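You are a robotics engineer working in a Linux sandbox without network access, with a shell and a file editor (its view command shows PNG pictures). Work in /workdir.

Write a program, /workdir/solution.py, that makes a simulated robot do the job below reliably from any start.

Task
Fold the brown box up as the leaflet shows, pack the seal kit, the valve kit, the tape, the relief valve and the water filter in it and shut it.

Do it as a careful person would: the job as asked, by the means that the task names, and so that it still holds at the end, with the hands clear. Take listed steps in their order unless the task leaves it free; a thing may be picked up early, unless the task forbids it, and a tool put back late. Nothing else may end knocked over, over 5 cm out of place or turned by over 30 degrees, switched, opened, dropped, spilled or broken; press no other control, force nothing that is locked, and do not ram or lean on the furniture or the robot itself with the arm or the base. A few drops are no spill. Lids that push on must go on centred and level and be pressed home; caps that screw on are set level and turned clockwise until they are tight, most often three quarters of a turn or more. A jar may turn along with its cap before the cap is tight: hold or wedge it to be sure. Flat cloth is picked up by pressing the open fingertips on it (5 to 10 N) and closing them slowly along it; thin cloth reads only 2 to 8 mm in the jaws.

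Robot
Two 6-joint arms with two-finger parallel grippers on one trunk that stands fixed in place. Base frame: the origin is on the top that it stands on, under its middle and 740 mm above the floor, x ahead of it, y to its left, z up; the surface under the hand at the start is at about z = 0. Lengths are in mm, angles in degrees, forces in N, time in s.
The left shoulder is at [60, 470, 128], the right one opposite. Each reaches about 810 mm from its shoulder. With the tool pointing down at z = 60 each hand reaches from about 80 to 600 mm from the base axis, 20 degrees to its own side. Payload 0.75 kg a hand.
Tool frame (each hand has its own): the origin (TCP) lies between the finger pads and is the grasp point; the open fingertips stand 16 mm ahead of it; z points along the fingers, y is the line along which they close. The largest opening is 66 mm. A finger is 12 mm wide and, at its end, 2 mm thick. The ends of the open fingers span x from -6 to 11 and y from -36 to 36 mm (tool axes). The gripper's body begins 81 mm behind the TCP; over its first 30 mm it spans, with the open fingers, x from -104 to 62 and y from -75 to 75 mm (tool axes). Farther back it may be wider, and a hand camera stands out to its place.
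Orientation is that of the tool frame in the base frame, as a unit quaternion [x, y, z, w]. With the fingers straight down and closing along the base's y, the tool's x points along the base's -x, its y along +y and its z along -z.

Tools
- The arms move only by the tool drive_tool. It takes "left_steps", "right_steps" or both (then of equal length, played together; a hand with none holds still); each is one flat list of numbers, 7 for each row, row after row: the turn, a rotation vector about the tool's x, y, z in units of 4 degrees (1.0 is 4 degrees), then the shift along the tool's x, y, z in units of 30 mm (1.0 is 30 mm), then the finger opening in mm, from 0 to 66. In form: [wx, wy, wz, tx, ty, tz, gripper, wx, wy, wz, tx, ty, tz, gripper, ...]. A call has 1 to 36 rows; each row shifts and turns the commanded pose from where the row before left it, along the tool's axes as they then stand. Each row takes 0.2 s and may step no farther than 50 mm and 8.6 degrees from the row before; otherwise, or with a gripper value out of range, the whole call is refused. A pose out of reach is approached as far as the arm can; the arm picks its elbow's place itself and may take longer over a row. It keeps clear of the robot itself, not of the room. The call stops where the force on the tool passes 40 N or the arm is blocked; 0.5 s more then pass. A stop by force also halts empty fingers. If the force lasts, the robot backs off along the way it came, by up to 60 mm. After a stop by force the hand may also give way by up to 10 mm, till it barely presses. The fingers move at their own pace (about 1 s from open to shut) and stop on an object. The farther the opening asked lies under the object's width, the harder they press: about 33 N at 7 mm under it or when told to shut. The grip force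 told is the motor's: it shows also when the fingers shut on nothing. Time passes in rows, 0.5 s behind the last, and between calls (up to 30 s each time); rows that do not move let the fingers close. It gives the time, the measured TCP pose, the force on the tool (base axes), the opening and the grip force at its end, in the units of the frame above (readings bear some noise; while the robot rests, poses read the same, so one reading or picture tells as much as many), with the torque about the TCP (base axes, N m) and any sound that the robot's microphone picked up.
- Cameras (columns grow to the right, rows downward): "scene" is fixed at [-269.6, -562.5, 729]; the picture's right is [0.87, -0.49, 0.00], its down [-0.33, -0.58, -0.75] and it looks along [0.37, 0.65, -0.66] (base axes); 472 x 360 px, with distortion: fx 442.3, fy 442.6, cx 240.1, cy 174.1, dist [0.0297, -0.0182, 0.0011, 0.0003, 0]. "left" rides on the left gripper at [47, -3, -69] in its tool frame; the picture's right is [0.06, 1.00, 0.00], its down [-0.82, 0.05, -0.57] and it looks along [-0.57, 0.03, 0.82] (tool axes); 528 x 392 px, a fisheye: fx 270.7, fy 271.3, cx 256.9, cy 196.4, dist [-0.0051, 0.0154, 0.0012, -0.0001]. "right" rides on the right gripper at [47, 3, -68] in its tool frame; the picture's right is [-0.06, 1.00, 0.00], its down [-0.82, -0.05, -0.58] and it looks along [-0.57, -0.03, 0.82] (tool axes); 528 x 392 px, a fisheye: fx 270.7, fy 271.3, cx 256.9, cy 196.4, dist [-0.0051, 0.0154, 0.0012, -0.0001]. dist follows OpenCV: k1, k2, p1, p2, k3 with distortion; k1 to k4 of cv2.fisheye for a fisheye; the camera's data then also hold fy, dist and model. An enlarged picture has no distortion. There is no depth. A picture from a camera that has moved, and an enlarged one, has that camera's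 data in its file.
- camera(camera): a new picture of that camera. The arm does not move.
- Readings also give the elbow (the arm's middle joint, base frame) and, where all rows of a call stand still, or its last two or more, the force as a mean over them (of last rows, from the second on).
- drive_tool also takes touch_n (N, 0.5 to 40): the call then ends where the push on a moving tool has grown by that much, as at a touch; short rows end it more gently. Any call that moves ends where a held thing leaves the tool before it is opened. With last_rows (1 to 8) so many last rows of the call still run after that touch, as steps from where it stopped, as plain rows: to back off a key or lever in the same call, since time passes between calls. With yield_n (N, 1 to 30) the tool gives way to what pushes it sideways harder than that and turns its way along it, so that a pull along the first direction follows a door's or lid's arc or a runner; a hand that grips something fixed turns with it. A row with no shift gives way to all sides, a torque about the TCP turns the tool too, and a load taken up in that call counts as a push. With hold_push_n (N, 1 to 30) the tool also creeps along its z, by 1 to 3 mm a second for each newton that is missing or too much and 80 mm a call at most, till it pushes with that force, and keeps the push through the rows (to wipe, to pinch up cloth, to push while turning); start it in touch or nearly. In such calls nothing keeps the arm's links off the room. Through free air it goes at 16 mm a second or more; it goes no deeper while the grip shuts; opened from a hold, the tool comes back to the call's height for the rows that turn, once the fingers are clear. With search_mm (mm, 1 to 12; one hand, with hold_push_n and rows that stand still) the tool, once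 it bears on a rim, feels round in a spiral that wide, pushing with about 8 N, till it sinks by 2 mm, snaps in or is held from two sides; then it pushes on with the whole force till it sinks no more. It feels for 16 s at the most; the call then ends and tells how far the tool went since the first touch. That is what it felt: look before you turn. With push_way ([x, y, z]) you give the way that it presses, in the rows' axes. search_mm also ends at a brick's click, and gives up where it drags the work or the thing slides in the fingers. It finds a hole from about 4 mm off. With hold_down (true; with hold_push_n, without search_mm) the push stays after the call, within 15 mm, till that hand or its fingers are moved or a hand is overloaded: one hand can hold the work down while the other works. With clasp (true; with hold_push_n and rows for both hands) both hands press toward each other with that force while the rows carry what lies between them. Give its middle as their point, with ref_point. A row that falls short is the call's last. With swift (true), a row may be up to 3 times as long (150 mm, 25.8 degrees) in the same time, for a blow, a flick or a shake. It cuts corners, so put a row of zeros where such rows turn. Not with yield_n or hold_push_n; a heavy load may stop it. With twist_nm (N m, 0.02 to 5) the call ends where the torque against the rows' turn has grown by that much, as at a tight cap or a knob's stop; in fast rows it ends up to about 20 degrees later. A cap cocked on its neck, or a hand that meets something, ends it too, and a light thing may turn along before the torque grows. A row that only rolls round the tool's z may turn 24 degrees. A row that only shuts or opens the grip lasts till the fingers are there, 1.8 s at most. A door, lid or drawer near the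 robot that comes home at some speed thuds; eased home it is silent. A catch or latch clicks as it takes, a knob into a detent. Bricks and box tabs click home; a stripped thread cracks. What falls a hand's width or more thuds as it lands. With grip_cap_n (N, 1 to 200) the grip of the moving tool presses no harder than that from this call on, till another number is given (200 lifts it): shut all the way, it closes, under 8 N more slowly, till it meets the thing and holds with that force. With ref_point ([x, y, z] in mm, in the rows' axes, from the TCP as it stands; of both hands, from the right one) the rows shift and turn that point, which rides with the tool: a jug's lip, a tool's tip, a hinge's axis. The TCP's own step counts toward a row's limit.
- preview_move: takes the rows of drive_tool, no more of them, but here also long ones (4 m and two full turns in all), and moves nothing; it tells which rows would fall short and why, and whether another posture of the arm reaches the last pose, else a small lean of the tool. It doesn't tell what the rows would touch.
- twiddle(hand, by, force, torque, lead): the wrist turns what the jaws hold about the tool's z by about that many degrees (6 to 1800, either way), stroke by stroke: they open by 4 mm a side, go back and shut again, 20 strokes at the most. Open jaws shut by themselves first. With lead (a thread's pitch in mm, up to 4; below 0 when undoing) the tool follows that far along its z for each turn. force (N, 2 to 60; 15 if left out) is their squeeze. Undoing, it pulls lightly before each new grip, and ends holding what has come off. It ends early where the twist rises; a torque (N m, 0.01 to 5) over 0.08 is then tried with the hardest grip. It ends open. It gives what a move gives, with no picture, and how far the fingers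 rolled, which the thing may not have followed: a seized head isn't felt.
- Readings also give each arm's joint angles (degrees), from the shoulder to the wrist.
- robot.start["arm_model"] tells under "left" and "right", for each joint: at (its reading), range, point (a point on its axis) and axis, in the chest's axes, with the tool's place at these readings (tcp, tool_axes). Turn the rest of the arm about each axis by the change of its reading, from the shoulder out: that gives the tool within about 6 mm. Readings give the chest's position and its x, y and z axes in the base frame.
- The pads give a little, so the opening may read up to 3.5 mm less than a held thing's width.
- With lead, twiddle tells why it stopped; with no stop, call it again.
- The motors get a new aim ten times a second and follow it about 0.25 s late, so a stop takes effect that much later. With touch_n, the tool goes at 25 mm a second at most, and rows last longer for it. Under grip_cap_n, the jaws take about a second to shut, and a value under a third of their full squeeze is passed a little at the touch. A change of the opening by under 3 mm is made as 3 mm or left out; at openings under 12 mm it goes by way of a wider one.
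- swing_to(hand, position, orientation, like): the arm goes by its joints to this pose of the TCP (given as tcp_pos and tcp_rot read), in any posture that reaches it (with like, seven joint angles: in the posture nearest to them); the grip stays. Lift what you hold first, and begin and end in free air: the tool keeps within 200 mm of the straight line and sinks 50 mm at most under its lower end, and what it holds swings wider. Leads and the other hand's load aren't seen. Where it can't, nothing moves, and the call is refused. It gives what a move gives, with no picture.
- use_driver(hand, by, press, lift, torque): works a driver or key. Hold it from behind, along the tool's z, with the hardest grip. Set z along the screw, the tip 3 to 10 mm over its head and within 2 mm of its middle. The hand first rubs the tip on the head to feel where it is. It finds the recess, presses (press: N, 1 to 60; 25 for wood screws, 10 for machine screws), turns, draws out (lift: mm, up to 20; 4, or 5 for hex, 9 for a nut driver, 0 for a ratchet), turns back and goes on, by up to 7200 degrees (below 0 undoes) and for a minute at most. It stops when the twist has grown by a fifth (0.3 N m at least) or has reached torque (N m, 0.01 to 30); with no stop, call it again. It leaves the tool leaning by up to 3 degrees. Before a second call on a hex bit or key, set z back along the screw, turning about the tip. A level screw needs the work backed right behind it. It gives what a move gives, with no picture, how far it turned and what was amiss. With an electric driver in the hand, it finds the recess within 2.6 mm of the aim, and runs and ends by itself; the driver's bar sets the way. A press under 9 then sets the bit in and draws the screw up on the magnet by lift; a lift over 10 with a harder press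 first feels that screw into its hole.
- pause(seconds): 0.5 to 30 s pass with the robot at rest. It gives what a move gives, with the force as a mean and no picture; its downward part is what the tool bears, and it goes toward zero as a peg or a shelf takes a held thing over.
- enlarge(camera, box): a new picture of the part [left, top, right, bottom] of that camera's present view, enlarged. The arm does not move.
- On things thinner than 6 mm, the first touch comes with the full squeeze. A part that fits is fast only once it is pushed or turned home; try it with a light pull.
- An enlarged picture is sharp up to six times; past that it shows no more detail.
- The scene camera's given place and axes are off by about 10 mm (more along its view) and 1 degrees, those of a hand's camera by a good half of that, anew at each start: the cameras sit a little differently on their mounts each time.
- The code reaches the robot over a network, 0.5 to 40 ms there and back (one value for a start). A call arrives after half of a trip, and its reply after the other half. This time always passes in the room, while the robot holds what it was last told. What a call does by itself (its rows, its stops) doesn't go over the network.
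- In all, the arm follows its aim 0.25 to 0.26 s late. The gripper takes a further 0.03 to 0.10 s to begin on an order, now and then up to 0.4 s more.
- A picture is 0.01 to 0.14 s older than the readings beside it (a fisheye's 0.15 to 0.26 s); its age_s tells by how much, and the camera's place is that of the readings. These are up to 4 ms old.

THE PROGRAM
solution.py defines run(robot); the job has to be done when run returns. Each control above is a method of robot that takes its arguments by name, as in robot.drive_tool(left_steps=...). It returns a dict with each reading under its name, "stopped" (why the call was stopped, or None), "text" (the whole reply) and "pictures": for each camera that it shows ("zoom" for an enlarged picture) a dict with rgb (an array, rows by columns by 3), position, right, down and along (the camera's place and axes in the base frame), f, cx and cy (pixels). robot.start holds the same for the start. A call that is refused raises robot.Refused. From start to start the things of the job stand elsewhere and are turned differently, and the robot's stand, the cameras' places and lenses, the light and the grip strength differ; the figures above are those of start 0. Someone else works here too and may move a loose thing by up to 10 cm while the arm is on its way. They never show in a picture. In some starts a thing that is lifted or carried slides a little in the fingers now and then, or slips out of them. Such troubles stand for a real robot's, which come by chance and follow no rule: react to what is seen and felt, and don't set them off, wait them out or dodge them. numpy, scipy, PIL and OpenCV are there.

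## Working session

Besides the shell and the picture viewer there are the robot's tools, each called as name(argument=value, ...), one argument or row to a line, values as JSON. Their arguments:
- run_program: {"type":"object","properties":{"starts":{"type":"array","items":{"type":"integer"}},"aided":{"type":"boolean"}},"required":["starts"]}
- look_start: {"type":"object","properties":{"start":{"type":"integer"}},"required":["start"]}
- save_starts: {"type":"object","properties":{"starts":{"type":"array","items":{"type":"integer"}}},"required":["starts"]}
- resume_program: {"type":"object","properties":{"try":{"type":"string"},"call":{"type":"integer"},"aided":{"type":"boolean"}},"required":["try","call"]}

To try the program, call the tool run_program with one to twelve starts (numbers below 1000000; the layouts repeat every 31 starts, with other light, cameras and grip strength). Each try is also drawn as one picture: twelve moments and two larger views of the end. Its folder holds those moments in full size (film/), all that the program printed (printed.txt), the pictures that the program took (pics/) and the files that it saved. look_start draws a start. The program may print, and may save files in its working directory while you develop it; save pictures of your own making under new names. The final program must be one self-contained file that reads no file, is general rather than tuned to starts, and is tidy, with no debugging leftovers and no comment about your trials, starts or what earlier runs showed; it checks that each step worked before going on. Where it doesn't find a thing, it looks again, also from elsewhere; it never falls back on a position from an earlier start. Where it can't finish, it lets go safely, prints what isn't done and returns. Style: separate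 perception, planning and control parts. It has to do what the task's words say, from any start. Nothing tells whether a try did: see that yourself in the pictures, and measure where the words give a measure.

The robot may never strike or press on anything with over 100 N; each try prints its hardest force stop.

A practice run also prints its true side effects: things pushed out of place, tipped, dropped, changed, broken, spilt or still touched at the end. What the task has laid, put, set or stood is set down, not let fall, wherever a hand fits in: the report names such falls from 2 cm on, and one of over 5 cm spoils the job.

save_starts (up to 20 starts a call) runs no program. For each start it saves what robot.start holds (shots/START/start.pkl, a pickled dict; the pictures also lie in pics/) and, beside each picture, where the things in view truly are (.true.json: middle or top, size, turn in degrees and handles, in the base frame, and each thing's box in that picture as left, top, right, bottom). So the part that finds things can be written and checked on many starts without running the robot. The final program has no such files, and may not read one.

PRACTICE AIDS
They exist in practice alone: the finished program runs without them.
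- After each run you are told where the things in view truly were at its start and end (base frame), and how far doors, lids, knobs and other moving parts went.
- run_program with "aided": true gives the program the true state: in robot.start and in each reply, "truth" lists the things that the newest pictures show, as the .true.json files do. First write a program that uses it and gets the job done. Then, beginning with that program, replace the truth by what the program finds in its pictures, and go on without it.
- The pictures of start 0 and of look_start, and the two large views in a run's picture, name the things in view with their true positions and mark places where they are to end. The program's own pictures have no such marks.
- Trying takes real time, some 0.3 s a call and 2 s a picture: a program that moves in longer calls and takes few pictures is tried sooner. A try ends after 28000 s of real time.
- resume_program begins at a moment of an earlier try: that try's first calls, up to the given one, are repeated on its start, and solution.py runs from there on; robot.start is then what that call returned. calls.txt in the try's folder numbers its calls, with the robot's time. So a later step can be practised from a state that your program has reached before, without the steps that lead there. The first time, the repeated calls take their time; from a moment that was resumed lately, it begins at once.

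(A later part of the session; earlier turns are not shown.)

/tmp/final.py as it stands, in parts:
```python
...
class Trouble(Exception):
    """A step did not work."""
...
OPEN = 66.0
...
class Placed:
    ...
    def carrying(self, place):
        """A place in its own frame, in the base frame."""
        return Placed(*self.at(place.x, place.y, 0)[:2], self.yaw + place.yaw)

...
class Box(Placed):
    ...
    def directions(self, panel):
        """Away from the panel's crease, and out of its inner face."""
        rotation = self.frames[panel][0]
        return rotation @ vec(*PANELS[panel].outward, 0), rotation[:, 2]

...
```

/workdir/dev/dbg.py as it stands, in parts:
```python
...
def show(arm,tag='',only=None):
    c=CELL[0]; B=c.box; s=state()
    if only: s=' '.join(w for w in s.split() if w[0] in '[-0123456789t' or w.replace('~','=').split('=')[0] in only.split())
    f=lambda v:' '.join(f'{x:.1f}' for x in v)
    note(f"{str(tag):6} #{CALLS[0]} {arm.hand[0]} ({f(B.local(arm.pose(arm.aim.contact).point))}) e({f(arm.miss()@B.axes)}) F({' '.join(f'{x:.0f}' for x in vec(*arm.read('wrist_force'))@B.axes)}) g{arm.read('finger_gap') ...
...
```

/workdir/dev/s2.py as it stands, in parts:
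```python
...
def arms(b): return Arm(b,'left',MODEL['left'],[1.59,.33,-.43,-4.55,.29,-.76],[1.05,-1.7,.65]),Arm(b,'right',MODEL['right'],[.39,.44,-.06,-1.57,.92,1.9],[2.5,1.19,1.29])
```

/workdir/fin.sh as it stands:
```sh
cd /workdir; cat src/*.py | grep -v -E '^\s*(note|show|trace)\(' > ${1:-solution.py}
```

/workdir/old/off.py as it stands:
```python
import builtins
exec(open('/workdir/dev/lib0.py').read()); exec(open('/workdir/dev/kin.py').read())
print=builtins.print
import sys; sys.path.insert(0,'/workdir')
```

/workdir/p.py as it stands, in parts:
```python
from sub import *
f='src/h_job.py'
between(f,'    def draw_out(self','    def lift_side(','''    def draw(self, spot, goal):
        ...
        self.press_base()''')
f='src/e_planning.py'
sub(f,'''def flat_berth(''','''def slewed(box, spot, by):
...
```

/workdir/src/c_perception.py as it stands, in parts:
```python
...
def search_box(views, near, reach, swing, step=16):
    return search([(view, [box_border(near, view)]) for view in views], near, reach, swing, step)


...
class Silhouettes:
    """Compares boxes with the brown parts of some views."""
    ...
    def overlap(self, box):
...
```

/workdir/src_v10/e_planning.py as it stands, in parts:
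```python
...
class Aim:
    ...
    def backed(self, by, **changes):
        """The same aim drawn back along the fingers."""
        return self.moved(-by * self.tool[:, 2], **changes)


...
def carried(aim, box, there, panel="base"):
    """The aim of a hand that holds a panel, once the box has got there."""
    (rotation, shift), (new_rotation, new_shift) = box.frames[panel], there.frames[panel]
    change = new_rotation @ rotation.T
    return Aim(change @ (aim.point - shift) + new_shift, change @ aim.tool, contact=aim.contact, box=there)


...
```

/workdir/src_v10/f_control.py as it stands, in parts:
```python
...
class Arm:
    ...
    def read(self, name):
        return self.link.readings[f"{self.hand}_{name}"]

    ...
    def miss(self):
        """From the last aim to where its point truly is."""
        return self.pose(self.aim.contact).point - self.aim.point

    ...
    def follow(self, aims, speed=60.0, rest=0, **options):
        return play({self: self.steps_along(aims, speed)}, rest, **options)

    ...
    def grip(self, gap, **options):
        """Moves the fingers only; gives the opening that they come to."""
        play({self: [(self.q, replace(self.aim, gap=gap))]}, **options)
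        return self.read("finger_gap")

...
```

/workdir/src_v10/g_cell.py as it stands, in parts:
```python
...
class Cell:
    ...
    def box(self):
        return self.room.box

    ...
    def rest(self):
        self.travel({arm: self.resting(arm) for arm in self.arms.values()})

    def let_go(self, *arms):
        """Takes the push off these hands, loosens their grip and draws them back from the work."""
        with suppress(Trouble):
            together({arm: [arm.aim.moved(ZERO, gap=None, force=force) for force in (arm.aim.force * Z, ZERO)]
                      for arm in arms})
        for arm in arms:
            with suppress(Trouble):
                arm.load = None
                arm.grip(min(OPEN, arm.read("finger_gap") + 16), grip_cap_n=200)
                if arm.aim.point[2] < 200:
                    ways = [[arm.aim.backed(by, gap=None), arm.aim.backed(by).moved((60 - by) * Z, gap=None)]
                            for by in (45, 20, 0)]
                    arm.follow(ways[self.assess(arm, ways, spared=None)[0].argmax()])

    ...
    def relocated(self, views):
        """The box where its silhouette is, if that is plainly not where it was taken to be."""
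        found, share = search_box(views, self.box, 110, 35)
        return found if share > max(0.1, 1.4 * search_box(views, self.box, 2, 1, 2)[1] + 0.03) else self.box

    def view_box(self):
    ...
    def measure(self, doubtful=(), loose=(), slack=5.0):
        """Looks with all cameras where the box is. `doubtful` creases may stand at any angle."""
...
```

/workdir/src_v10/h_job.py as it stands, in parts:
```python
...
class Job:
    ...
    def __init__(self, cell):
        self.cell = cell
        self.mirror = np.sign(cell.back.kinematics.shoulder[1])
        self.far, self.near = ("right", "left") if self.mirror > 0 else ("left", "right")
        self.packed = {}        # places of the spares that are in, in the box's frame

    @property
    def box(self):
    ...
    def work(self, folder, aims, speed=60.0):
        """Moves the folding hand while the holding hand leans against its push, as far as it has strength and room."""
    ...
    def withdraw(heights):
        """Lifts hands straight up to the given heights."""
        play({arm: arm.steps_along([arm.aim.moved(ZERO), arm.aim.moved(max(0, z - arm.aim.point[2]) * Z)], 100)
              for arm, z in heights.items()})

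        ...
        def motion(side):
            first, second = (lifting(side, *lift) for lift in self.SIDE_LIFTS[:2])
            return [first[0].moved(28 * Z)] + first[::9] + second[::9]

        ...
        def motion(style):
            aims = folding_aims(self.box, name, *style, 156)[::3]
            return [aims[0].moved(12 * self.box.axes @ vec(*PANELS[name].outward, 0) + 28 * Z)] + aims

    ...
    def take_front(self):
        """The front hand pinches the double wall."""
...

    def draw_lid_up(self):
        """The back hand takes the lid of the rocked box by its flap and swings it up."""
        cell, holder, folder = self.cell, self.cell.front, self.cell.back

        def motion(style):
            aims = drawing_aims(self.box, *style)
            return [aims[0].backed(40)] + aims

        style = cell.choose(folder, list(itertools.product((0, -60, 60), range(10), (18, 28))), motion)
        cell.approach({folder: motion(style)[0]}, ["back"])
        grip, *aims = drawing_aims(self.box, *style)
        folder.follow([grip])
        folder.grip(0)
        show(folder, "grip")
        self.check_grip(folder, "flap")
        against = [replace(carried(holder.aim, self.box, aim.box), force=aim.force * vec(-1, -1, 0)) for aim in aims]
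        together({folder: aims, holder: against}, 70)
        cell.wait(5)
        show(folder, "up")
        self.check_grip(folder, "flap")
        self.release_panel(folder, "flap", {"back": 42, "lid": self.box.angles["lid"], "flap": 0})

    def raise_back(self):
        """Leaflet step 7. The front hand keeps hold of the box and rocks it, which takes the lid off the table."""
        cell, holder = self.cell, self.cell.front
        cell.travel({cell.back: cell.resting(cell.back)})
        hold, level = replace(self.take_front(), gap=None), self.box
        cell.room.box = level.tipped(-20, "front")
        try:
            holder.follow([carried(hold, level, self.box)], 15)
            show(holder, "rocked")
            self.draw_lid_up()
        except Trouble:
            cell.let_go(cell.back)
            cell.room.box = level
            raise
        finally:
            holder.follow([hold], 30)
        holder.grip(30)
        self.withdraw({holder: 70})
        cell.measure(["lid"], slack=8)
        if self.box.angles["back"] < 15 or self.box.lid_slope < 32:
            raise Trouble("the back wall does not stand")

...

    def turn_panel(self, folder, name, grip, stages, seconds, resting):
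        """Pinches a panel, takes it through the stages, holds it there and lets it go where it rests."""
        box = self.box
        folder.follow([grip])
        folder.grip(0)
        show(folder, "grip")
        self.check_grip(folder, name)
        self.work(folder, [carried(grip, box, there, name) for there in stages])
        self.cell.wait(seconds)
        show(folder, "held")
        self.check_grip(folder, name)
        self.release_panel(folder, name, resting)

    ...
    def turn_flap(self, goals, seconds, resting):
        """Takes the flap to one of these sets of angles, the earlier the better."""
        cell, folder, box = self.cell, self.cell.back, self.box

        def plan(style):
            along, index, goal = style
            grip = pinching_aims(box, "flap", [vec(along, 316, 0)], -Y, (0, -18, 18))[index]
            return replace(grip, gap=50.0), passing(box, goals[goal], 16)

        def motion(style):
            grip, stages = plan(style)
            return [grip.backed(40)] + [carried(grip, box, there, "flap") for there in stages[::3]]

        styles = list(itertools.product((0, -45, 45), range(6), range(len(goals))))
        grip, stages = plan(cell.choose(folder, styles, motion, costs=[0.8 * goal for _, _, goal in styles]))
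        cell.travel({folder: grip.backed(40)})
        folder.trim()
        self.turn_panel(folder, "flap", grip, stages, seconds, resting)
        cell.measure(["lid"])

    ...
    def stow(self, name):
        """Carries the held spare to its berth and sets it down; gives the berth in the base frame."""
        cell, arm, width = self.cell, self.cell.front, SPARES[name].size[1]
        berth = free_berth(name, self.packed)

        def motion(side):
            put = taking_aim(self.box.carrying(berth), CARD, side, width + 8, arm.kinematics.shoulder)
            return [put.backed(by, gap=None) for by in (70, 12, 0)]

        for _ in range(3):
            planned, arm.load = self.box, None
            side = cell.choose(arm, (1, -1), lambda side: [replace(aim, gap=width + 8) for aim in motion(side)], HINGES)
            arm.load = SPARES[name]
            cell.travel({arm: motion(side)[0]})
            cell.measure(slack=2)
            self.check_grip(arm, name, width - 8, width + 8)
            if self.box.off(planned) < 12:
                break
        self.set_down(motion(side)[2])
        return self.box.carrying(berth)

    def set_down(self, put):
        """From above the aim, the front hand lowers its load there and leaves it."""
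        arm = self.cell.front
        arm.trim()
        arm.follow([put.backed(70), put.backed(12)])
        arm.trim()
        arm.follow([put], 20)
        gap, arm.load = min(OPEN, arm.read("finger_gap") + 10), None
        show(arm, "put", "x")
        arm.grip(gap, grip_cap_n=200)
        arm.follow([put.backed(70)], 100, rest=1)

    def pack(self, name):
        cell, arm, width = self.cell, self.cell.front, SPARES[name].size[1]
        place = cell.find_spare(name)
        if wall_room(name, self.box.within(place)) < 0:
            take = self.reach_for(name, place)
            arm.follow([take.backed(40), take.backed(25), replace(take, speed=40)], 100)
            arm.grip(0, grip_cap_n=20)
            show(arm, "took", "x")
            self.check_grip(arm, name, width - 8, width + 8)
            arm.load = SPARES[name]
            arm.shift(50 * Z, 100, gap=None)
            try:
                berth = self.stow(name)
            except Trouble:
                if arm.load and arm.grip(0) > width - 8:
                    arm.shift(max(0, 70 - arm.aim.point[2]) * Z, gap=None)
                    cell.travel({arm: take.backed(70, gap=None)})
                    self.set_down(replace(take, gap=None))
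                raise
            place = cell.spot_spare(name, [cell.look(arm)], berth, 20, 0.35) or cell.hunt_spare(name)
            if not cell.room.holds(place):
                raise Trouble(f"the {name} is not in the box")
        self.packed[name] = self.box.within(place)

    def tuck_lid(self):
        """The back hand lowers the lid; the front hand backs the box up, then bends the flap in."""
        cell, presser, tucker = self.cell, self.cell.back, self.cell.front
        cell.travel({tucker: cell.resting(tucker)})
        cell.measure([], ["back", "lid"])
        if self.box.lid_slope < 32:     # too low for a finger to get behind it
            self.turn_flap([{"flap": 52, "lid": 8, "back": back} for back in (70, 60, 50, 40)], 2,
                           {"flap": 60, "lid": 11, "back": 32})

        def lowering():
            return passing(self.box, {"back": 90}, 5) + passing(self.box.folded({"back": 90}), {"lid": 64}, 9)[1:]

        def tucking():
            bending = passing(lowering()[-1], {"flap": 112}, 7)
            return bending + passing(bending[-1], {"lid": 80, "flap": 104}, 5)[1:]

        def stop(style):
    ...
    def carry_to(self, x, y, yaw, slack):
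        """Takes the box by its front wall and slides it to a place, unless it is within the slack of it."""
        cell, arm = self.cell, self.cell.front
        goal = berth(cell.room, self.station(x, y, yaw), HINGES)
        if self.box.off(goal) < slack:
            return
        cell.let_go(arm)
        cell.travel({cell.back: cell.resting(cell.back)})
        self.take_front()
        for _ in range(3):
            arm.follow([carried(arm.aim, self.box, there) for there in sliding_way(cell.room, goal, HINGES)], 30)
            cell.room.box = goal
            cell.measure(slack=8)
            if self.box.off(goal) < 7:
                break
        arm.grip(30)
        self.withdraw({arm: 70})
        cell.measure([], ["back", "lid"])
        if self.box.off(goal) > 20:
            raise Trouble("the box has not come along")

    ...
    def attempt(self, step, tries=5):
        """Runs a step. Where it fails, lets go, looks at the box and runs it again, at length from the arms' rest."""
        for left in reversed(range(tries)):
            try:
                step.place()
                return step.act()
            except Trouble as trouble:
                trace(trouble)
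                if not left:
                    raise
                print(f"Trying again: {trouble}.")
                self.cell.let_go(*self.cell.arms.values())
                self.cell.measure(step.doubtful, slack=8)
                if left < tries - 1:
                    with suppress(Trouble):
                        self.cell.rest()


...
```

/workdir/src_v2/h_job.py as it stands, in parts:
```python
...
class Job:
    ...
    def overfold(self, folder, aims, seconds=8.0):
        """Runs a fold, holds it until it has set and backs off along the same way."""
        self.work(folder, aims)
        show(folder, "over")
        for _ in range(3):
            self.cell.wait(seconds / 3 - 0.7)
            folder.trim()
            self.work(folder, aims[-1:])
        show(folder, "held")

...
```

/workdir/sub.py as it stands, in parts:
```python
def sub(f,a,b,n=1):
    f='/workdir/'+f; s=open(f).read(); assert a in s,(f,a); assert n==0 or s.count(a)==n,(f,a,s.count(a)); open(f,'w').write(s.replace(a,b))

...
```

```bash
cd /workdir && cat > /tmp/p6.py <<'E'
exec(open('sub.py').read())
P,E_,F,G,H='src/c_perception.py','src/e_planning.py','src/f_control.py','src/g_cell.py','src/h_job.py'
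sub(G,'''        found, share = search_box(views, self.box, 110, 35)
        return found if share > max(0.1, 1.4 * search_box(views, self.box, 2, 1, 2)[1] + 0.03) else self.box
''','''        if any(arm.aim.force[2] < -10 for arm in self.arms.values()):   # it is held down
            return self.box
        (found, share), silhouettes = search_box(views, self.box, 110, 35), Silhouettes(views)
        plainly = share > max(0.08, 1.4 * search_box(views, self.box, 2, 1, 2)[1] + 0.03)
        return found if plainly and silhouettes.overlap(found) > silhouettes.overlap(self.box) else self.box
''')
sub(H,'''        """Runs a step. Where it fails, lets go, looks at the box and runs it again, at length from the arms' rest."""''',
'''        """Runs a step. Where it fails, lets go, looks at the box from there and from afar, and runs it again."""''')
sub(H,'''                if left < tries - 1:
                    with suppress(Trouble):
                        self.cell.rest()
''','''                with suppress(Trouble):
                    self.cell.rest()
                    self.cell.measure(step.doubtful, slack=8)
''')
sub(H,'''    def draw_lid_up(self):''','''    def leave_front(self):
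        self.cell.front.grip(30)
        self.withdraw({self.cell.front: 70})

    def draw_lid_up(self):''')
sub(H,'''        holder.grip(30)
        self.withdraw({holder: 70})
''','''        self.leave_front()
''')
sub(H,'''        arm.grip(30)
        self.withdraw({arm: 70})
''','''        self.leave_front()
''')
sub(H,'''        if self.box.lid_slope < 32:     # too low for a finger to get behind it
            self.turn_flap([{"flap": 52, "lid": 8, "back": back} for back in (70, 60, 50, 40)], 2,
                           {"flap": 60, "lid": 11, "back": 32})
''','''        if self.box.lid_slope < 32:
            self.prop_lid()
''')
sub(H,'''    def tuck_lid(self):''','''    def prop_lid(self):
        """Takes a lid that lies too low for a finger to get behind it up by its flap."""
        self.take_front()
        self.turn_flap([{"flap": 52, "lid": 8, "back": back} for back in (70, 60, 50, 40)], 2,
                       {"flap": 60, "lid": 11, "back": 32})
        self.leave_front()

    def tuck_lid(self):''')
E
python3 /tmp/p6.py; grep -h "^put" runs/07[134]*/out.txt | sed 's/.*e(\([^)]*\)) F(\([^)]*\)).*/\1 \2/' | awk '{printf "%d/%d ",$3,$6}'; echo; for r in runs/07[34]*; do echo -n "${r: -3}:"; sed -n '/CHECKPOINT s16/,$p' $r/out.txt | grep -m1 "meas.*back" | sed 's/.*back/ back/' | tr '\n' ' ';  sed -n '/CHECKPOINT s16/,$p' $r/out.txt | grep  "^shows\|^held" | cut -c1-17 | tr '\n' ' '; echo; done
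```

```text
0/3 0/2 0/2 0/2 0/2 0/2 0/2 0/2 0/1 -3/4 0/1 1/5 0/4 0/3 0/1 2/6 2/3 0/3 -1/2 0/4 1/6 1/5 0/1 0/1 0/2 0/3 3/2 0/2 0/2 1/2 0/3 0/2 -1/4 0/2 0/10 0/2 0/4 0/3 2/6 0/2 0/5 0/1 0/3 0/4 0/2 0/2 -1/5 0/2 0/2 0/2 1/2 3/9 0/4 1/4 0/1 0/2 0/3 3/7 0/2 0/3 1/2 2/6 1/3 1/6 0/5 2/6 0/3 0/5 0/1 0/5 0/2 -2/5 0/2 1/2 1/5 0/4 0/6 0/4 0/1 0/5 0/2 0/4 0/3 0/2 0/2 0/3 2/7 0/2 0/2 0/4 3/5 4/9 0/5 2/8 0/6 0/3 0/2 0/1 0/2 0/2 1/6 2/9 0/7 1/5 0/2 7/13 3/5 0/6 1/4 0/1 0/2 0/3 0/1 0/2 0/2 0/2 0/2 0/1 0/1 4/6 0/6 0/3 0/2 -1/2 0/2 3/2 0/2 0/2 1/2 18/25 11/20 0/2 0/4 16/19 0/4 3/10 0/2 0/2 0/2 0/3 0/2 0/4 0/2 0/4 1/4 0/2 0/4 -1/2 -1/5 
328: back 30/31 lid 11/10 shows 0.6 -0.65 
331: back 20/30 lid 25/13 shows 1.32 0.19 
420: back 26/23 lid 9/10 shows -0.23 -1.27 
429: back 27/29 lid 14/12 shows 1.27 0.05 
433: back 32/30 lid 12/12 shows 0.56 -0.4 
437:
439:
443:
448: back 35/33 lid 10/12 shows 0.94 -0.22 
454: back 24/24 lid 15/12 shows 0.96 -0.14 
461:
462: back 30/29 lid 10/11 shows 1.25 0.02 
328: back 31/30 lid 9/10 shows 0.68 -0.66 
436: back 32/28 lid 9/12 shows 1.53 0.45 
437: back 34/29 lid 9/12 shows 0.54 -0.64 
439: back 27/25 lid 12/13 shows 0.62 -0.56 
440: back 22/21 lid 11/12 shows 0.58 -0.72 
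443: back 14/10 lid 12/17 held   #568 l (45 shows 0.22 -0.73 
449: back 27/29 lid 14/12 shows 0.98 -0.12 
453: back 28/28 lid 11/11 shows 0.71 -0.33 
456: back -1/10 lid 43/10 held   #781 l (51 shows 0.16 -0.24 
458: back 30/31 lid 13/12 shows 1.16 0.15 
461: back 32/26 lid 6/11 shows 0.86 -0.52 
463: back 32/30 lid 8/10 shows 1.23 0.05 
```

```bash
cd /workdir && sed -n '/CHECKPOINT s7/,$p' runs/074_start443/out.txt | grep -v "^  !\|^spot\|^berth\|^took\|^put\|^brace\|^swept\|^flat\|^out" | sed 's/rim.[0-9]* inner.[0-9]* //; s/[lr]w.10[0-9]//g' | cut -c1-130 | awk '/CHECKPOINT s12/{s=1} /CHECKPOINT s16/{s=0} !s'; for r in runs/074*; do sed -n '/CHECKPOINT s10/,/CHECKPOINT s11/p' $r/out.txt | grep "^merit\|^held\|CHECKPOINT s11" | sed 's/.*inner.[0-9]* //; s/[lr]w.10[0-9]//g' | tr '\n' '|'; echo; done
```

```text
CHECKPOINT s7 call 316 t 517.5 [174 27 6] rim=80 inner=100
merit 17.9 -1
meas #322 t525 [-1.1 -2.1  0.1]
rocked #325 r (0.8 -77.1 28.2) e(0.8 0.4 0.6) F(3 8 -1) g8 [172 22 7 t20] rim=80 inner=100
merit 15.5 (60, 5, 28)
meas #330 t536 [ 0.5 -5.1  0.6] back -1/0
grip   #332 l (62.4 293.4 139.1) e(2.4 -0.3 -1.3) F(2 -2 3) g2 [172 21 6 t21] lid=1 flap=24
up     #334 l (62.4 -1.7 215.7) e(2.4 -14.2 3.3) F(-1 12 -5) g2 [173 31 6 t5] lid=31 flap=-27
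off    #337 l (52.0 276.7 175.6) e(3.0 1.6 -0.2) F(-1 -2 -4) g30 [172 31 6 t1] lid=13 flap=-9
meas #344 t565 [-1.2 -2.3  0.3] lid 8/12
CHECKPOINT s8 call 345 t 567.1 [171 31 6] lid=12 flap=-9
merit 17.8 -1
meas #355 t579 [-0.4 -1.9  0.5]
way [172.6  32.1   8.4] 14
meas #362 t584 [ 2.4 -0.2 -0.6]
meas #368 t588 [-0.1 -1.6 -0.1] back 35/0 lid 12/12
meas #373 t594 [ 0.6 -1.6  0. ]
meas #378 t598 [-0.1 -2.3 -0.1] back 35/35 lid 12/12
merit 14.3 8
grip   #382 l (-133.2 210.3 118.3) e(0.8 0.4 -1.7) F(-0 2 2) g2 [164 39 12] back=34 lid=12 flap~-9
held   #384 l (-88.1 190.5 140.4) e(0.3 1.1 0.7) F(-4 -5 0) g2 [163 40 11] back=39 lid=7 flap=-9 lw=116
off    #387 l (-119.0 200.0 170.8) e(2.4 -0.5 1.5) F(1 -2 -4) g30 [163 39 11] back=38 lid=9 flap=-9 lw=66
merit 4.1 (1, 8)
meas #397 t642 [ 1.4 -4.1  1.3] /102 back 35/33 lid 11/12
CHECKPOINT s9 call 398 t 644.2 [163 39 11] back=33 lid=12 flap~-8 
merit 13.2 9
grip   #402 l (133.4 211.0 116.4) e(-0.6 0.1 -2.7) F(3 1 1) g2 [163 39 11] back=34 lid=12 flap~-8 rw=-1 
held   #404 l (87.4 193.2 137.8) e(-1.1 2.6 -1.3) F(4 -5 0) g2 [162 40 12] back=38 lid=8 flap=-9 rw=115 
off    #407 l (119.5 202.5 168.1) e(-1.9 0.6 -0.5) F(-1 -0 -4) g30 [162 39 12] back=36 lid=10 flap=-9 rw=64 
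merit 4.2 (-1, 8)
meas #417 t692 [-0.4 -3.4 -0.3] /102 back 35/34 lid 11/11
CHECKPOINT s10 call 418 t 693.8 [161 39 12] back=34 lid=11 flap~-9  
merit 16.6 1
meas #428 t709 [-0.8 -3.  -0.2]
way [170.4  34.    7.6] 14
meas #435 t715 [-2.2 -3.9  0.1]
meas #441 t719 [-3.9 -2.  -1.2] back 36/34 lid 11/11
meas #446 t725 [-0.2 -2.  -0.2]
meas #451 t730 [-0.7 -4.7 -0.6] back 37/35 lid 8/11
merit 15.7 (45, 3, 1)
grip   #455 l (45.6 246.0 165.1) e(0.6 0.1 -1.7) F(1 0 2) g2 [170 35 5] back=36 lid=12 flap=10  
held   #457 l (46.9 239.1 114.0) e(1.9 -1.6 -1.7) F(-4 11 6) g2 [170 34 5] lid=40 flap=102  
off    #460 l (55.6 209.0 197.5) e(0.7 -4.8 -1.1) F(-3 5 -3) g30 [170 34 5] back=10 lid~22 flap=54  
meas #464 t753 [-0.2 -1.6 -0.1] lid 9/22
CHECKPOINT s11 call 467 t 760.4 [170 35 5] back=10 lid~22 flap~54  
merit 16.3 1
merit 7.2 1
meas #479 t780 [ 1.2 -1.8  0.5]
CHECKPOINT s16 call 557 t 883.2 [172 35 5] back=10 lid~17 flap~54  
meas #562 t892 [ 1.  -2.5  0. ] back 14/10 lid 12/17
merit 15.4 (45, 5, 1)
grip   #566 l (46.4 277.0 104.2) e(1.4 1.0 -3.8) F(-1 -2 2) g2 [171 34 5] back=10 lid=17 flap=55  
held   #568 l (45.3 144.7 211.4) e(0.3 -6.6 -2.6) F(-1 7 -4) g2 [170 30 4] back=48 lid=26 flap=44  
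off    #571 l (35.8 221.6 190.5) e(0.7 -3.7 -0.7) F(1 2 -4) g30 [169 29 5] back=11 lid=18 flap=55  
meas #575 t913 [ 1.9  2.  -0.3] lid 21/18
merit 14.7 (31, -1)
merit 10.0 (1, 10, 10)
meas #582 t922 [ 1.3 -1.7  0.1]
part   #585 l (-2.6 45.1 147.6) e(-2.6 -3.8 3.5) F(1 -1 4) g40 [169 30 5] back~11 lid=37 flap=59  
shows 0.22 -0.73
part   #590 l (-1.8 40.0 102.6) e(-1.8 -1.1 1.6) F(-1 -1 4) g66 [169 30 5] back=90 lid=46 flap~59  
part   #591 l (-0.8 32.3 85.7) e(-0.8 0.3 -0.9) F(-2 7 3) g66 [169 30 5] back=90 lid=62 flap=59  
part   #592 l (0.3 29.3 84.4) e(0.3 3.1 1.2) F(-3 18 10) g66 [171 28 5] back=90 lid=63 flap=60  
meas #597 t941 [ 0.8 -1.6  0.1] lid 66/64 flap 48/56
tucked #598 r (-0.1 -60.6 93.8) e(-0.1 0.9 0.1) F(-2 -11 -1) g50 [172 23 5] back=90 lid=64 flap=123  
in     #599 l (0.3 25.2 70.9) e(0.3 0.1 4.8) F(-1 16 21) g66 [173 17 5] back=88 lid=79 flap=116  
home   #601 l (0.1 22.5 55.8) e(0.1 -2.7 0.7) F(-0 2 8) g66 [173 15 5] back=88 lid=94 flap=85  
meas #608 t965 [-2.1  9.3  0.4] lid 88/95
CHECKPOINT s17 call 609 t 966.4 [173 14 5] back=88 lid=95 flap~85  
real 1763 cpu 92 [173 14 5] back=88 lid=95 flap~85  
merit 16.7 1|merit 17.6 1|merit 15.0 (45, 3, 1)|back=18 lid=11 flap=110  |back=31 lid~11 flap~60  |
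merit 16.6 -1|merit 14.9 (-45, 4, 1)|back=15 lid=17 flap=109  |back=29 lid~12 flap=59  |
merit 16.7 1|merit 15.0 (45, 3, 1)|back=15 lid=13 flap=108  lw~87|back=29 lid~13 flap=60  lw~87|
merit 16.7 1|merit 15.9 (45, 3, 0)|back=12 lid=21 flap=106  |back=25 lid~13 flap~56  |
merit 16.6 1|merit 14.7 (45, 3, 1)|back=10 lid=29 flap=108  |back=22 lid~14 flap~59  |
merit 16.6 1|merit 15.7 (45, 3, 1)|lid=40 flap=102  |back=10 lid~22 flap~54  |
merit 16.7 1|merit 14.9 (45, 3, 1)|back=16 lid=17 flap=111  |back=29 lid~12 flap~61  |
merit 16.6 1|merit 14.9 (45, 3, 1)|back=15 lid=16 flap=110  |back=28 lid~11 flap~59  |
merit 13.5 (45, 3, 1)|back=12 lid=29 flap=108  |back=24 lid~13 flap~60  |
merit 16.7 1|merit 14.9 (45, 3, 1)|back=18 lid=14 flap=110  |back=31 lid~12 flap=60  |
merit 16.6 1|merit 15.6 (45, 3, 1)|back=14 lid=17 flap=108  |back=27 lid~12 flap~58  |
merit 16.6 1|merit 15.0 (45, 3, 1)|back=17 lid=12 flap=110  |back=30 lid~11 flap~60  |
```

```bash
cd /workdir && cat > /tmp/p7.py <<'E'
exec(open('sub.py').read())
P,E_,F,G,H='src/c_perception.py','src/e_planning.py','src/f_control.py','src/g_cell.py','src/h_job.py'
sub(H,'''    def turn_panel(self, folder, name, grip, stages, seconds, resting):
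        """Pinches a panel, takes it through the stages, holds it there and lets it go where it rests."""
        box = self.box
''','''    def turn_panel(self, folder, name, grip, stages, seconds, resting, pull=0.0):
        """Pinches a panel, takes it through the stages, holds it there and lets it go where it rests.

        A pull along the lid keeps that from buckling at the back wall.
        """
        aims = [replace(carried(grip, self.box, there, name), force=pull * share * there.directions("lid")[0])
                for there, share in zip(stages, np.linspace(0.3, 1, len(stages)))]
''')
sub(H,'''        self.work(folder, [carried(grip, box, there, name) for there in stages])
''','''        self.work(folder, aims)
''')
sub(H,'''"flap", grip, stages, seconds, resting)''','''"flap", grip, stages, seconds, resting, pull=7)''')
sub(H,'''        self.packed = {}        # places of the spares that are in, in the box's frame
''','''        self.packed = {}        # places of the spares that are in, in the box's frame
        self.balked = set()     # spares that have met something above the box's floor
''')
sub(H,'''        self.set_down(motion(side)[2])
        return self.box.carrying(berth)

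    def set_down(self, put):
        """From above the aim, the front hand lowers its load there and leaves it."""
''','''        self.lower_load(motion(side)[2])
        if arm.miss()[2] > 10 and name not in self.balked:
            self.balked.add(name)
            raise Trouble(f"the {name} does not come down to the floor")
        self.leave_load()
        return self.box.carrying(berth)

    def lower_load(self, put):
''')
sub(H,'''        arm.follow([put], 20)
        gap, arm.load''','''        arm.follow([put], 20)

    def leave_load(self):
        arm = self.cell.front
        put = arm.aim
        gap, arm.load''')
sub(H,'''        put = arm.aim
        gap, arm.load = min(OPEN, arm.read("finger_gap") + 10), None
        show(arm, "put", "x")
        arm.grip(gap, grip_cap_n=200)
        arm.follow([put.backed(70)], 100, rest=1)''','''        above, arm.load = arm.aim.backed(70, gap=None), None
        show(arm, "put", "x")
        arm.grip(min(OPEN, arm.read("finger_gap") + 10), grip_cap_n=200)
        arm.follow([above], 100, rest=1)''')
sub(H,'''                    self.set_down(replace(take, gap=None))
''','''                    self.lower_load(replace(take, gap=None))
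                    self.leave_load()
''')
E
python3 /tmp/p7.py; ./mk.sh; grep -n "LID\|environ" dry.py | cut -c1-220; (python3 dry.py 22 | grep "EXC\|TROUBLE\|real") ; ./fin.sh /tmp/final.py; python3 lint.py /tmp/final.py
```

```text
4:_d='/tmp/dry'+os.environ.get('D',''); os.makedirs(_d,exist_ok=True); os.chdir(_d)
41:def _drb(s): _rb(s); s.cell.room.box=s.box.folded({'back':float(os.environ.get('S',38)),'lid':float(os.environ.get('LID',13))}).moved(s.box.axes@Y*8)
44:def _dff(s): _ff(s); s.cell.room.box=s.box.folded({'back':float(os.environ.get('B',28))})
51:    print('==',n,''.join(l[:200] for l in open('out.txt') if ' #' not in l or os.environ.get('V'))[-int(os.environ.get('L',1500)):])
real 45 cpu 46 [88 164 -9] 
unused def run 2558
```

```bash
cd /workdir && (D=a B=10 L=600 python3 dry.py 9 | tail -9 > /tmp/a.txt & D=b B=10 L=600 python3 dry.py 11 | tail -9 > /tmp/b.txt; wait; cat /tmp/a.txt /tmp/b.txt); ./fin.sh; cp solution.py final_v11.py; cp -r src src_v11
```

```text
CHECKPOINT s16 592
berth [175.  30.   4.] 14
merit 16.4 -1
merit 15.4 (45, 1, 1)
merit 14.8 (31, 1)
merit 16.3 (1, 10, 10)
CHECKPOINT s17 658
real 46 cpu 46 [73 152 1] 

CHECKPOINT s16 599
berth [ 175.  -30. -184.] 14
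merit 16.4 1
merit 15.4 (-45, 0, 1)
merit 14.8 (31, 1)
merit 16.3 (-1, 10, -10)
CHECKPOINT s17 664
real 46 cpu 46 [196 -95 -165] 
```

run_program(
  starts=[621,624,627,628,630,631,632,633,636,640,643,645],
)

```text
start 621: the program ran to its end; ended at 906 s after 556 calls; force stops 0; side effects: none; picture: runs/075_start621/film.png
truly, at the start (base frame, mm): brown box middle [85.0, 159.0, 2.0], turned -8.0 degrees; seal kit middle [21.0, -193.0, 22.0], turned 7.0 degrees; brown box inside top [85.0, 160.0, 3.0], turned -8.0 degrees; valve kit middle [36.0, -292.0, 22.0], turned 12.0 degrees; tape middle [120.0, -178.0, 21.0], turned -81.0 degrees; relief valve middle [140.0, -276.0, 23.0], turned -81.0 degrees; water filter middle [216.0, -213.0, 23.0], turned 9.0 degrees; brown box right lid wing middle [236.0, 354.0, 2.0], turned to 0.0 degrees (shut 90.0, open 0.0); brown box lid flap middle [128.0, 466.0, 2.0], turned to 0.0 degrees (shut 90.0, open 0.0); brown box right back ear middle [231.0, 247.0, 2.0], turned to 0.0 degrees (shut 90.0, open 0.0); brown box lid middle [114.0, 368.0, 2.0], turned to 0.0 degrees (shut 90.0, open 0.0); spares board middle [113.0, -229.0, 6.0], turned -81.0 degrees; brown box back wall middle [100.0, 266.0, 2.0], turned to -0.0 degrees (shut 90.0, open 0.0); box leaflet middle [430.0, 74.0, 133.0], turned -84.0 degrees; brown box right side middle [216.0, 140.0, 2.0], turned to 0.0 degrees (shut 90.0, open 0.0)
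truly, at the end (base frame, mm): spares board middle [113.0, -229.0, 6.0], turned -81.0 degrees; brown box back wall middle [167.0, 114.0, 28.0], turned to 87.8 degrees (shut 90.0, open 0.0); brown box wall top middle [177.0, -47.0, 55.0], turned to 79.1 degrees (shut 90.0, open 0.0); brown box lid middle [172.0, 38.0, 51.0], turned to 94.7 degrees (shut 90.0, open 0.0); brown box front wall middle [177.0, -50.0, 28.0], turned to 89.6 degrees (shut 90.0, open 0.0); brown box inner wall middle [177.0, -43.0, 30.0], turned to 99.9 degrees (shut 90.0, open 0.0); brown box lid flap middle [177.0, -39.0, 26.0], turned to 85.1 degrees (shut 90.0, open 0.0); brown box right lid wing middle [273.0, 42.0, 31.0], turned to 93.6 degrees (shut 90.0, open 0.0); brown box right side middle [278.0, 38.0, 28.0], turned to 91.2 degrees (shut 90.0, open 0.0); brown box left lid wing middle [74.0, 30.0, 31.0], turned to 101.4 degrees (shut 90.0, open 0.0); box leaflet middle [430.0, 74.0, 133.0], turned -84.0 degrees; brown box left side middle [66.0, 25.0, 28.0], turned to 90.4 degrees (shut 90.0, open 0.0)
truly, parts that move: brown box right lid wing turns from 90 (shut) to 0 (open) degrees: 0 at the start, 0 to 172 on the way, 93.6 at the end; brown box lid flap turns from 90 (shut) to 0 (open) degrees: 0 at the start, -22.5 to 119.1 on the way, 85.1 at the end; brown box right back ear turns from 90 (shut) to 0 (open) degrees: 0 at the start, -70.7 to 154.1 on the way, 89.7 at the end; brown box lid turns from 90 (shut) to 0 (open) degrees: 0 at the start, -0.6 to 94.7 on the way, 94.7 at the end; brown box back wall turns from 90 (shut) to 0 (open) degrees: -0 at the start, -1.3 to 90.5 on the way, 87.8 at the end; brown box right side turns from 90 (shut) to 0 (open) degrees: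 0 at the start, 0 to 158.7 on the way, 91.2 at the end; brown box left back ear turns from 90 (shut) to 0 (open) degrees: 0 at the start, -68.5 to 152.4 on the way, 89.5 at the end; brown box front wall turns from 90 (shut) to 0 (open) degrees: -0 at the start, -2.1 to 90.5 on the way, 89.6 at the end
The box is folded, packed and shut.

start 624: the program ran to its end; ended at 968 s after 617 calls; force stops 1, the hardest at 40 N; side effects: none; picture: runs/075_start624/film.png
truly, at the start (base frame, mm): brown box middle [56.0, 180.0, 2.0], turned 6.0 degrees; seal kit middle [27.0, -151.0, 22.0], turned 3.0 degrees; brown box inside top [55.0, 182.0, 3.0], turned 6.0 degrees; valve kit middle [36.0, -251.0, 22.0], turned 8.0 degrees; tape middle [127.0, -142.0, 21.0], turned -85.0 degrees; relief valve middle [141.0, -241.0, 23.0], turned -85.0 degrees; water filter middle [221.0, -183.0, 23.0], turned 5.0 degrees; orange t-shirt middle [617.0, -284.0, 46.0], its own corners (two of the hem, then the upper outer ends) [[518.0, -241.0, 2.0], [550.0, -259.0, 1.0], [520.0, -323.0, 30.0], [520.0, -309.0, 4.0]], the middle of its top edge [675.0, -305.0, 79.0], 12% lying open; brown box right lid wing middle [154.0, 407.0, 2.0], turned to 0.0 degrees (shut 90.0, open 0.0); brown box right back ear middle [176.0, 302.0, 2.0], turned to 0.0 degrees (shut 90.0, open 0.0); spares board middle [116.0, -193.0, 6.0], turned -85.0 degrees; box leaflet middle [450.0, 85.0, 133.0], turned -98.0 degrees; brown box right side middle [188.0, 195.0, 2.0], turned to 0.0 degrees (shut 90.0, open 0.0)
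truly, at the end (base frame, mm): brown box middle [182.0, 15.0, 2.0], turned 5.0 degrees; brown box wall top middle [189.0, -63.0, 55.0], turned to 79.8 degrees (shut 90.0, open 0.0); brown box back wall middle [175.0, 97.0, 28.0], turned to 87.8 degrees (shut 90.0, open 0.0); spares board middle [116.0, -193.0, 6.0], turned -85.0 degrees; brown box front wall middle [189.0, -67.0, 28.0], turned to 89.6 degrees (shut 90.0, open 0.0); brown box inner wall middle [189.0, -59.0, 30.0], turned to 99.3 degrees (shut 90.0, open 0.0); brown box lid flap middle [188.0, -55.0, 26.0], turned to 85.2 degrees (shut 90.0, open 0.0); brown box lid middle [182.0, 22.0, 51.0], turned to 94.6 degrees (shut 90.0, open 0.0); brown box right lid wing middle [279.0, 28.0, 31.0], turned to 101.7 degrees (shut 90.0, open 0.0); brown box right side middle [288.0, 24.0, 28.0], turned to 91.3 degrees (shut 90.0, open 0.0); box leaflet middle [450.0, 85.0, 133.0], turned -98.0 degrees; brown box left lid wing middle [84.0, 11.0, 31.0], turned to 101.5 degrees (shut 90.0, open 0.0); brown box left side middle [76.0, 6.0, 28.0], turned to 90.8 degrees (shut 90.0, open 0.0)
truly, parts that move: brown box right lid wing turns from 90 (shut) to 0 (open) degrees: 0 at the start, 0 to 172 on the way, 101.7 at the end; brown box right back ear turns from 90 (shut) to 0 (open) degrees: 0 at the start, -70.7 to 155.4 on the way, 89.5 at the end; brown box right side turns from 90 (shut) to 0 (open) degrees: 0 at the start, 0 to 158.8 on the way, 91.3 at the end; brown box back wall turns from 90 (shut) to 0 (open) degrees: -0 at the start, -1.4 to 90.5 on the way, 87.8 at the end; brown box right front ear turns from 90 (shut) to 0 (open) degrees: -0 at the start, -70.7 to 152.1 on the way, 89.6 at the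 end; brown box front wall turns from 90 (shut) to 0 (open) degrees: -0 at the start, -1.6 to 90.5 on the way, 89.6 at the end; brown box lid turns from 90 (shut) to 0 (open) degrees: 0 at the start, -0.7 to 94.6 on the way, 94.6 at the end; brown box wall top turns from 90 (shut) to 0 (open) degrees: -0 at the start, -0.3 to 97.6 on the way, 79.8 at the end
Trying again: stopped in row 4 (right hand): the force on the tool passed its limit at 40 N (the readings are from after the stop); the commanded pose is now the measured one.
The box is folded, packed and shut.

start 627: the program ran to its end; ended at 921 s after 570 calls; force stops 0; side effects: none; picture: runs/075_start627/film.png
truly, at the start (base frame, mm): brown box middle [32.0, 149.0, 2.0], turned 0.0 degrees; seal kit middle [20.0, -194.0, 22.0], turned -12.0 degrees; brown box inside top [32.0, 151.0, 3.0], turned 0.0 degrees; valve kit middle [4.0, -292.0, 22.0], turned -7.0 degrees; tape middle [119.0, -210.0, 21.0], turned -100.0 degrees; relief valve middle [107.0, -310.0, 23.0], turned -100.0 degrees; water filter middle [199.0, -275.0, 23.0], turned -10.0 degrees; brown box right lid wing middle [155.0, 364.0, 2.0], turned to 0.0 degrees (shut 90.0, open 0.0); orange t-shirt middle [616.0, -284.0, 46.0], its own corners (two of the hem, then the upper outer ends) [[518.0, -241.0, 2.0], [550.0, -260.0, 1.0], [520.0, -324.0, 30.0], [520.0, -309.0, 4.0]], the middle of its top edge [675.0, -305.0, 79.0], 12% lying open; spares board middle [96.0, -257.0, 6.0], turned -100.0 degrees; brown box right back ear middle [165.0, 257.0, 2.0], turned to 0.0 degrees (shut 90.0, open 0.0); brown box lid middle [33.0, 361.0, 2.0], turned to 0.0 degrees (shut 90.0, open 0.0)
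truly, at the end (base frame, mm): brown box middle [177.0, 26.0, 2.0], turned 5.0 degrees; brown box back wall middle [170.0, 108.0, 28.0], turned to 87.8 degrees (shut 90.0, open 0.0); spares board middle [96.0, -257.0, 6.0], turned -100.0 degrees; brown box wall top middle [184.0, -53.0, 55.0], turned to 79.5 degrees (shut 90.0, open 0.0); brown box left back ear middle [93.0, 97.0, 28.0], turned to 89.5 degrees (shut 90.0, open 0.0); brown box front wall middle [184.0, -56.0, 28.0], turned to 89.6 degrees (shut 90.0, open 0.0); brown box lid middle [177.0, 33.0, 52.0], turned to 94.0 degrees (shut 90.0, open 0.0); brown box inner wall middle [184.0, -49.0, 30.0], turned to 99.6 degrees (shut 90.0, open 0.0); brown box lid flap middle [183.0, -44.0, 27.0], turned to 85.8 degrees (shut 90.0, open 0.0); brown box right lid wing middle [274.0, 38.0, 32.0], turned to 102.0 degrees (shut 90.0, open 0.0); brown box right side middle [283.0, 35.0, 28.0], turned to 91.2 degrees (shut 90.0, open 0.0); brown box left lid wing middle [79.0, 22.0, 32.0], turned to 101.5 degrees (shut 90.0, open 0.0); brown box left side middle [71.0, 17.0, 28.0], turned to 89.6 degrees (shut 90.0, open 0.0); box leaflet middle [435.0, 44.0, 133.0], turned -89.0 degrees
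truly, parts that move: brown box right lid wing turns from 90 (shut) to 0 (open) degrees: 0 at the start, -0.3 to 172 on the way, 102 at the end; brown box right back ear turns from 90 (shut) to 0 (open) degrees: 0 at the start, -65.4 to 154.3 on the way, 89.5 at the end; brown box lid turns from 90 (shut) to 0 (open) degrees: 0 at the start, -0.6 to 94 on the way, 94 at the end; brown box right side turns from 90 (shut) to 0 (open) degrees: 0 at the start, 0 to 157 on the way, 91.2 at the end; brown box back wall turns from 90 (shut) to 0 (open) degrees: -0 at the start, -1.4 to 90.5 on the way, 87.8 at the end; brown box right front ear turns from 90 (shut) to 0 (open) degrees: -0 at the start, -65.4 to 152.1 on the way, 89.6 at the end; brown box front wall turns from 90 (shut) to 0 (open) degrees: -0 at the start, -2.3 to 90.5 on the way, 89.6 at the end; brown box wall top turns from 90 (shut) to 0 (open) degrees: -0 at the start, -0.4 to 97.2 on the way, 79.5 at the end
The box is folded, packed and shut.

start 628: the program ran to its end; ended at 940 s after 588 calls; force stops 0; side effects: none; picture: runs/075_start628/film.png
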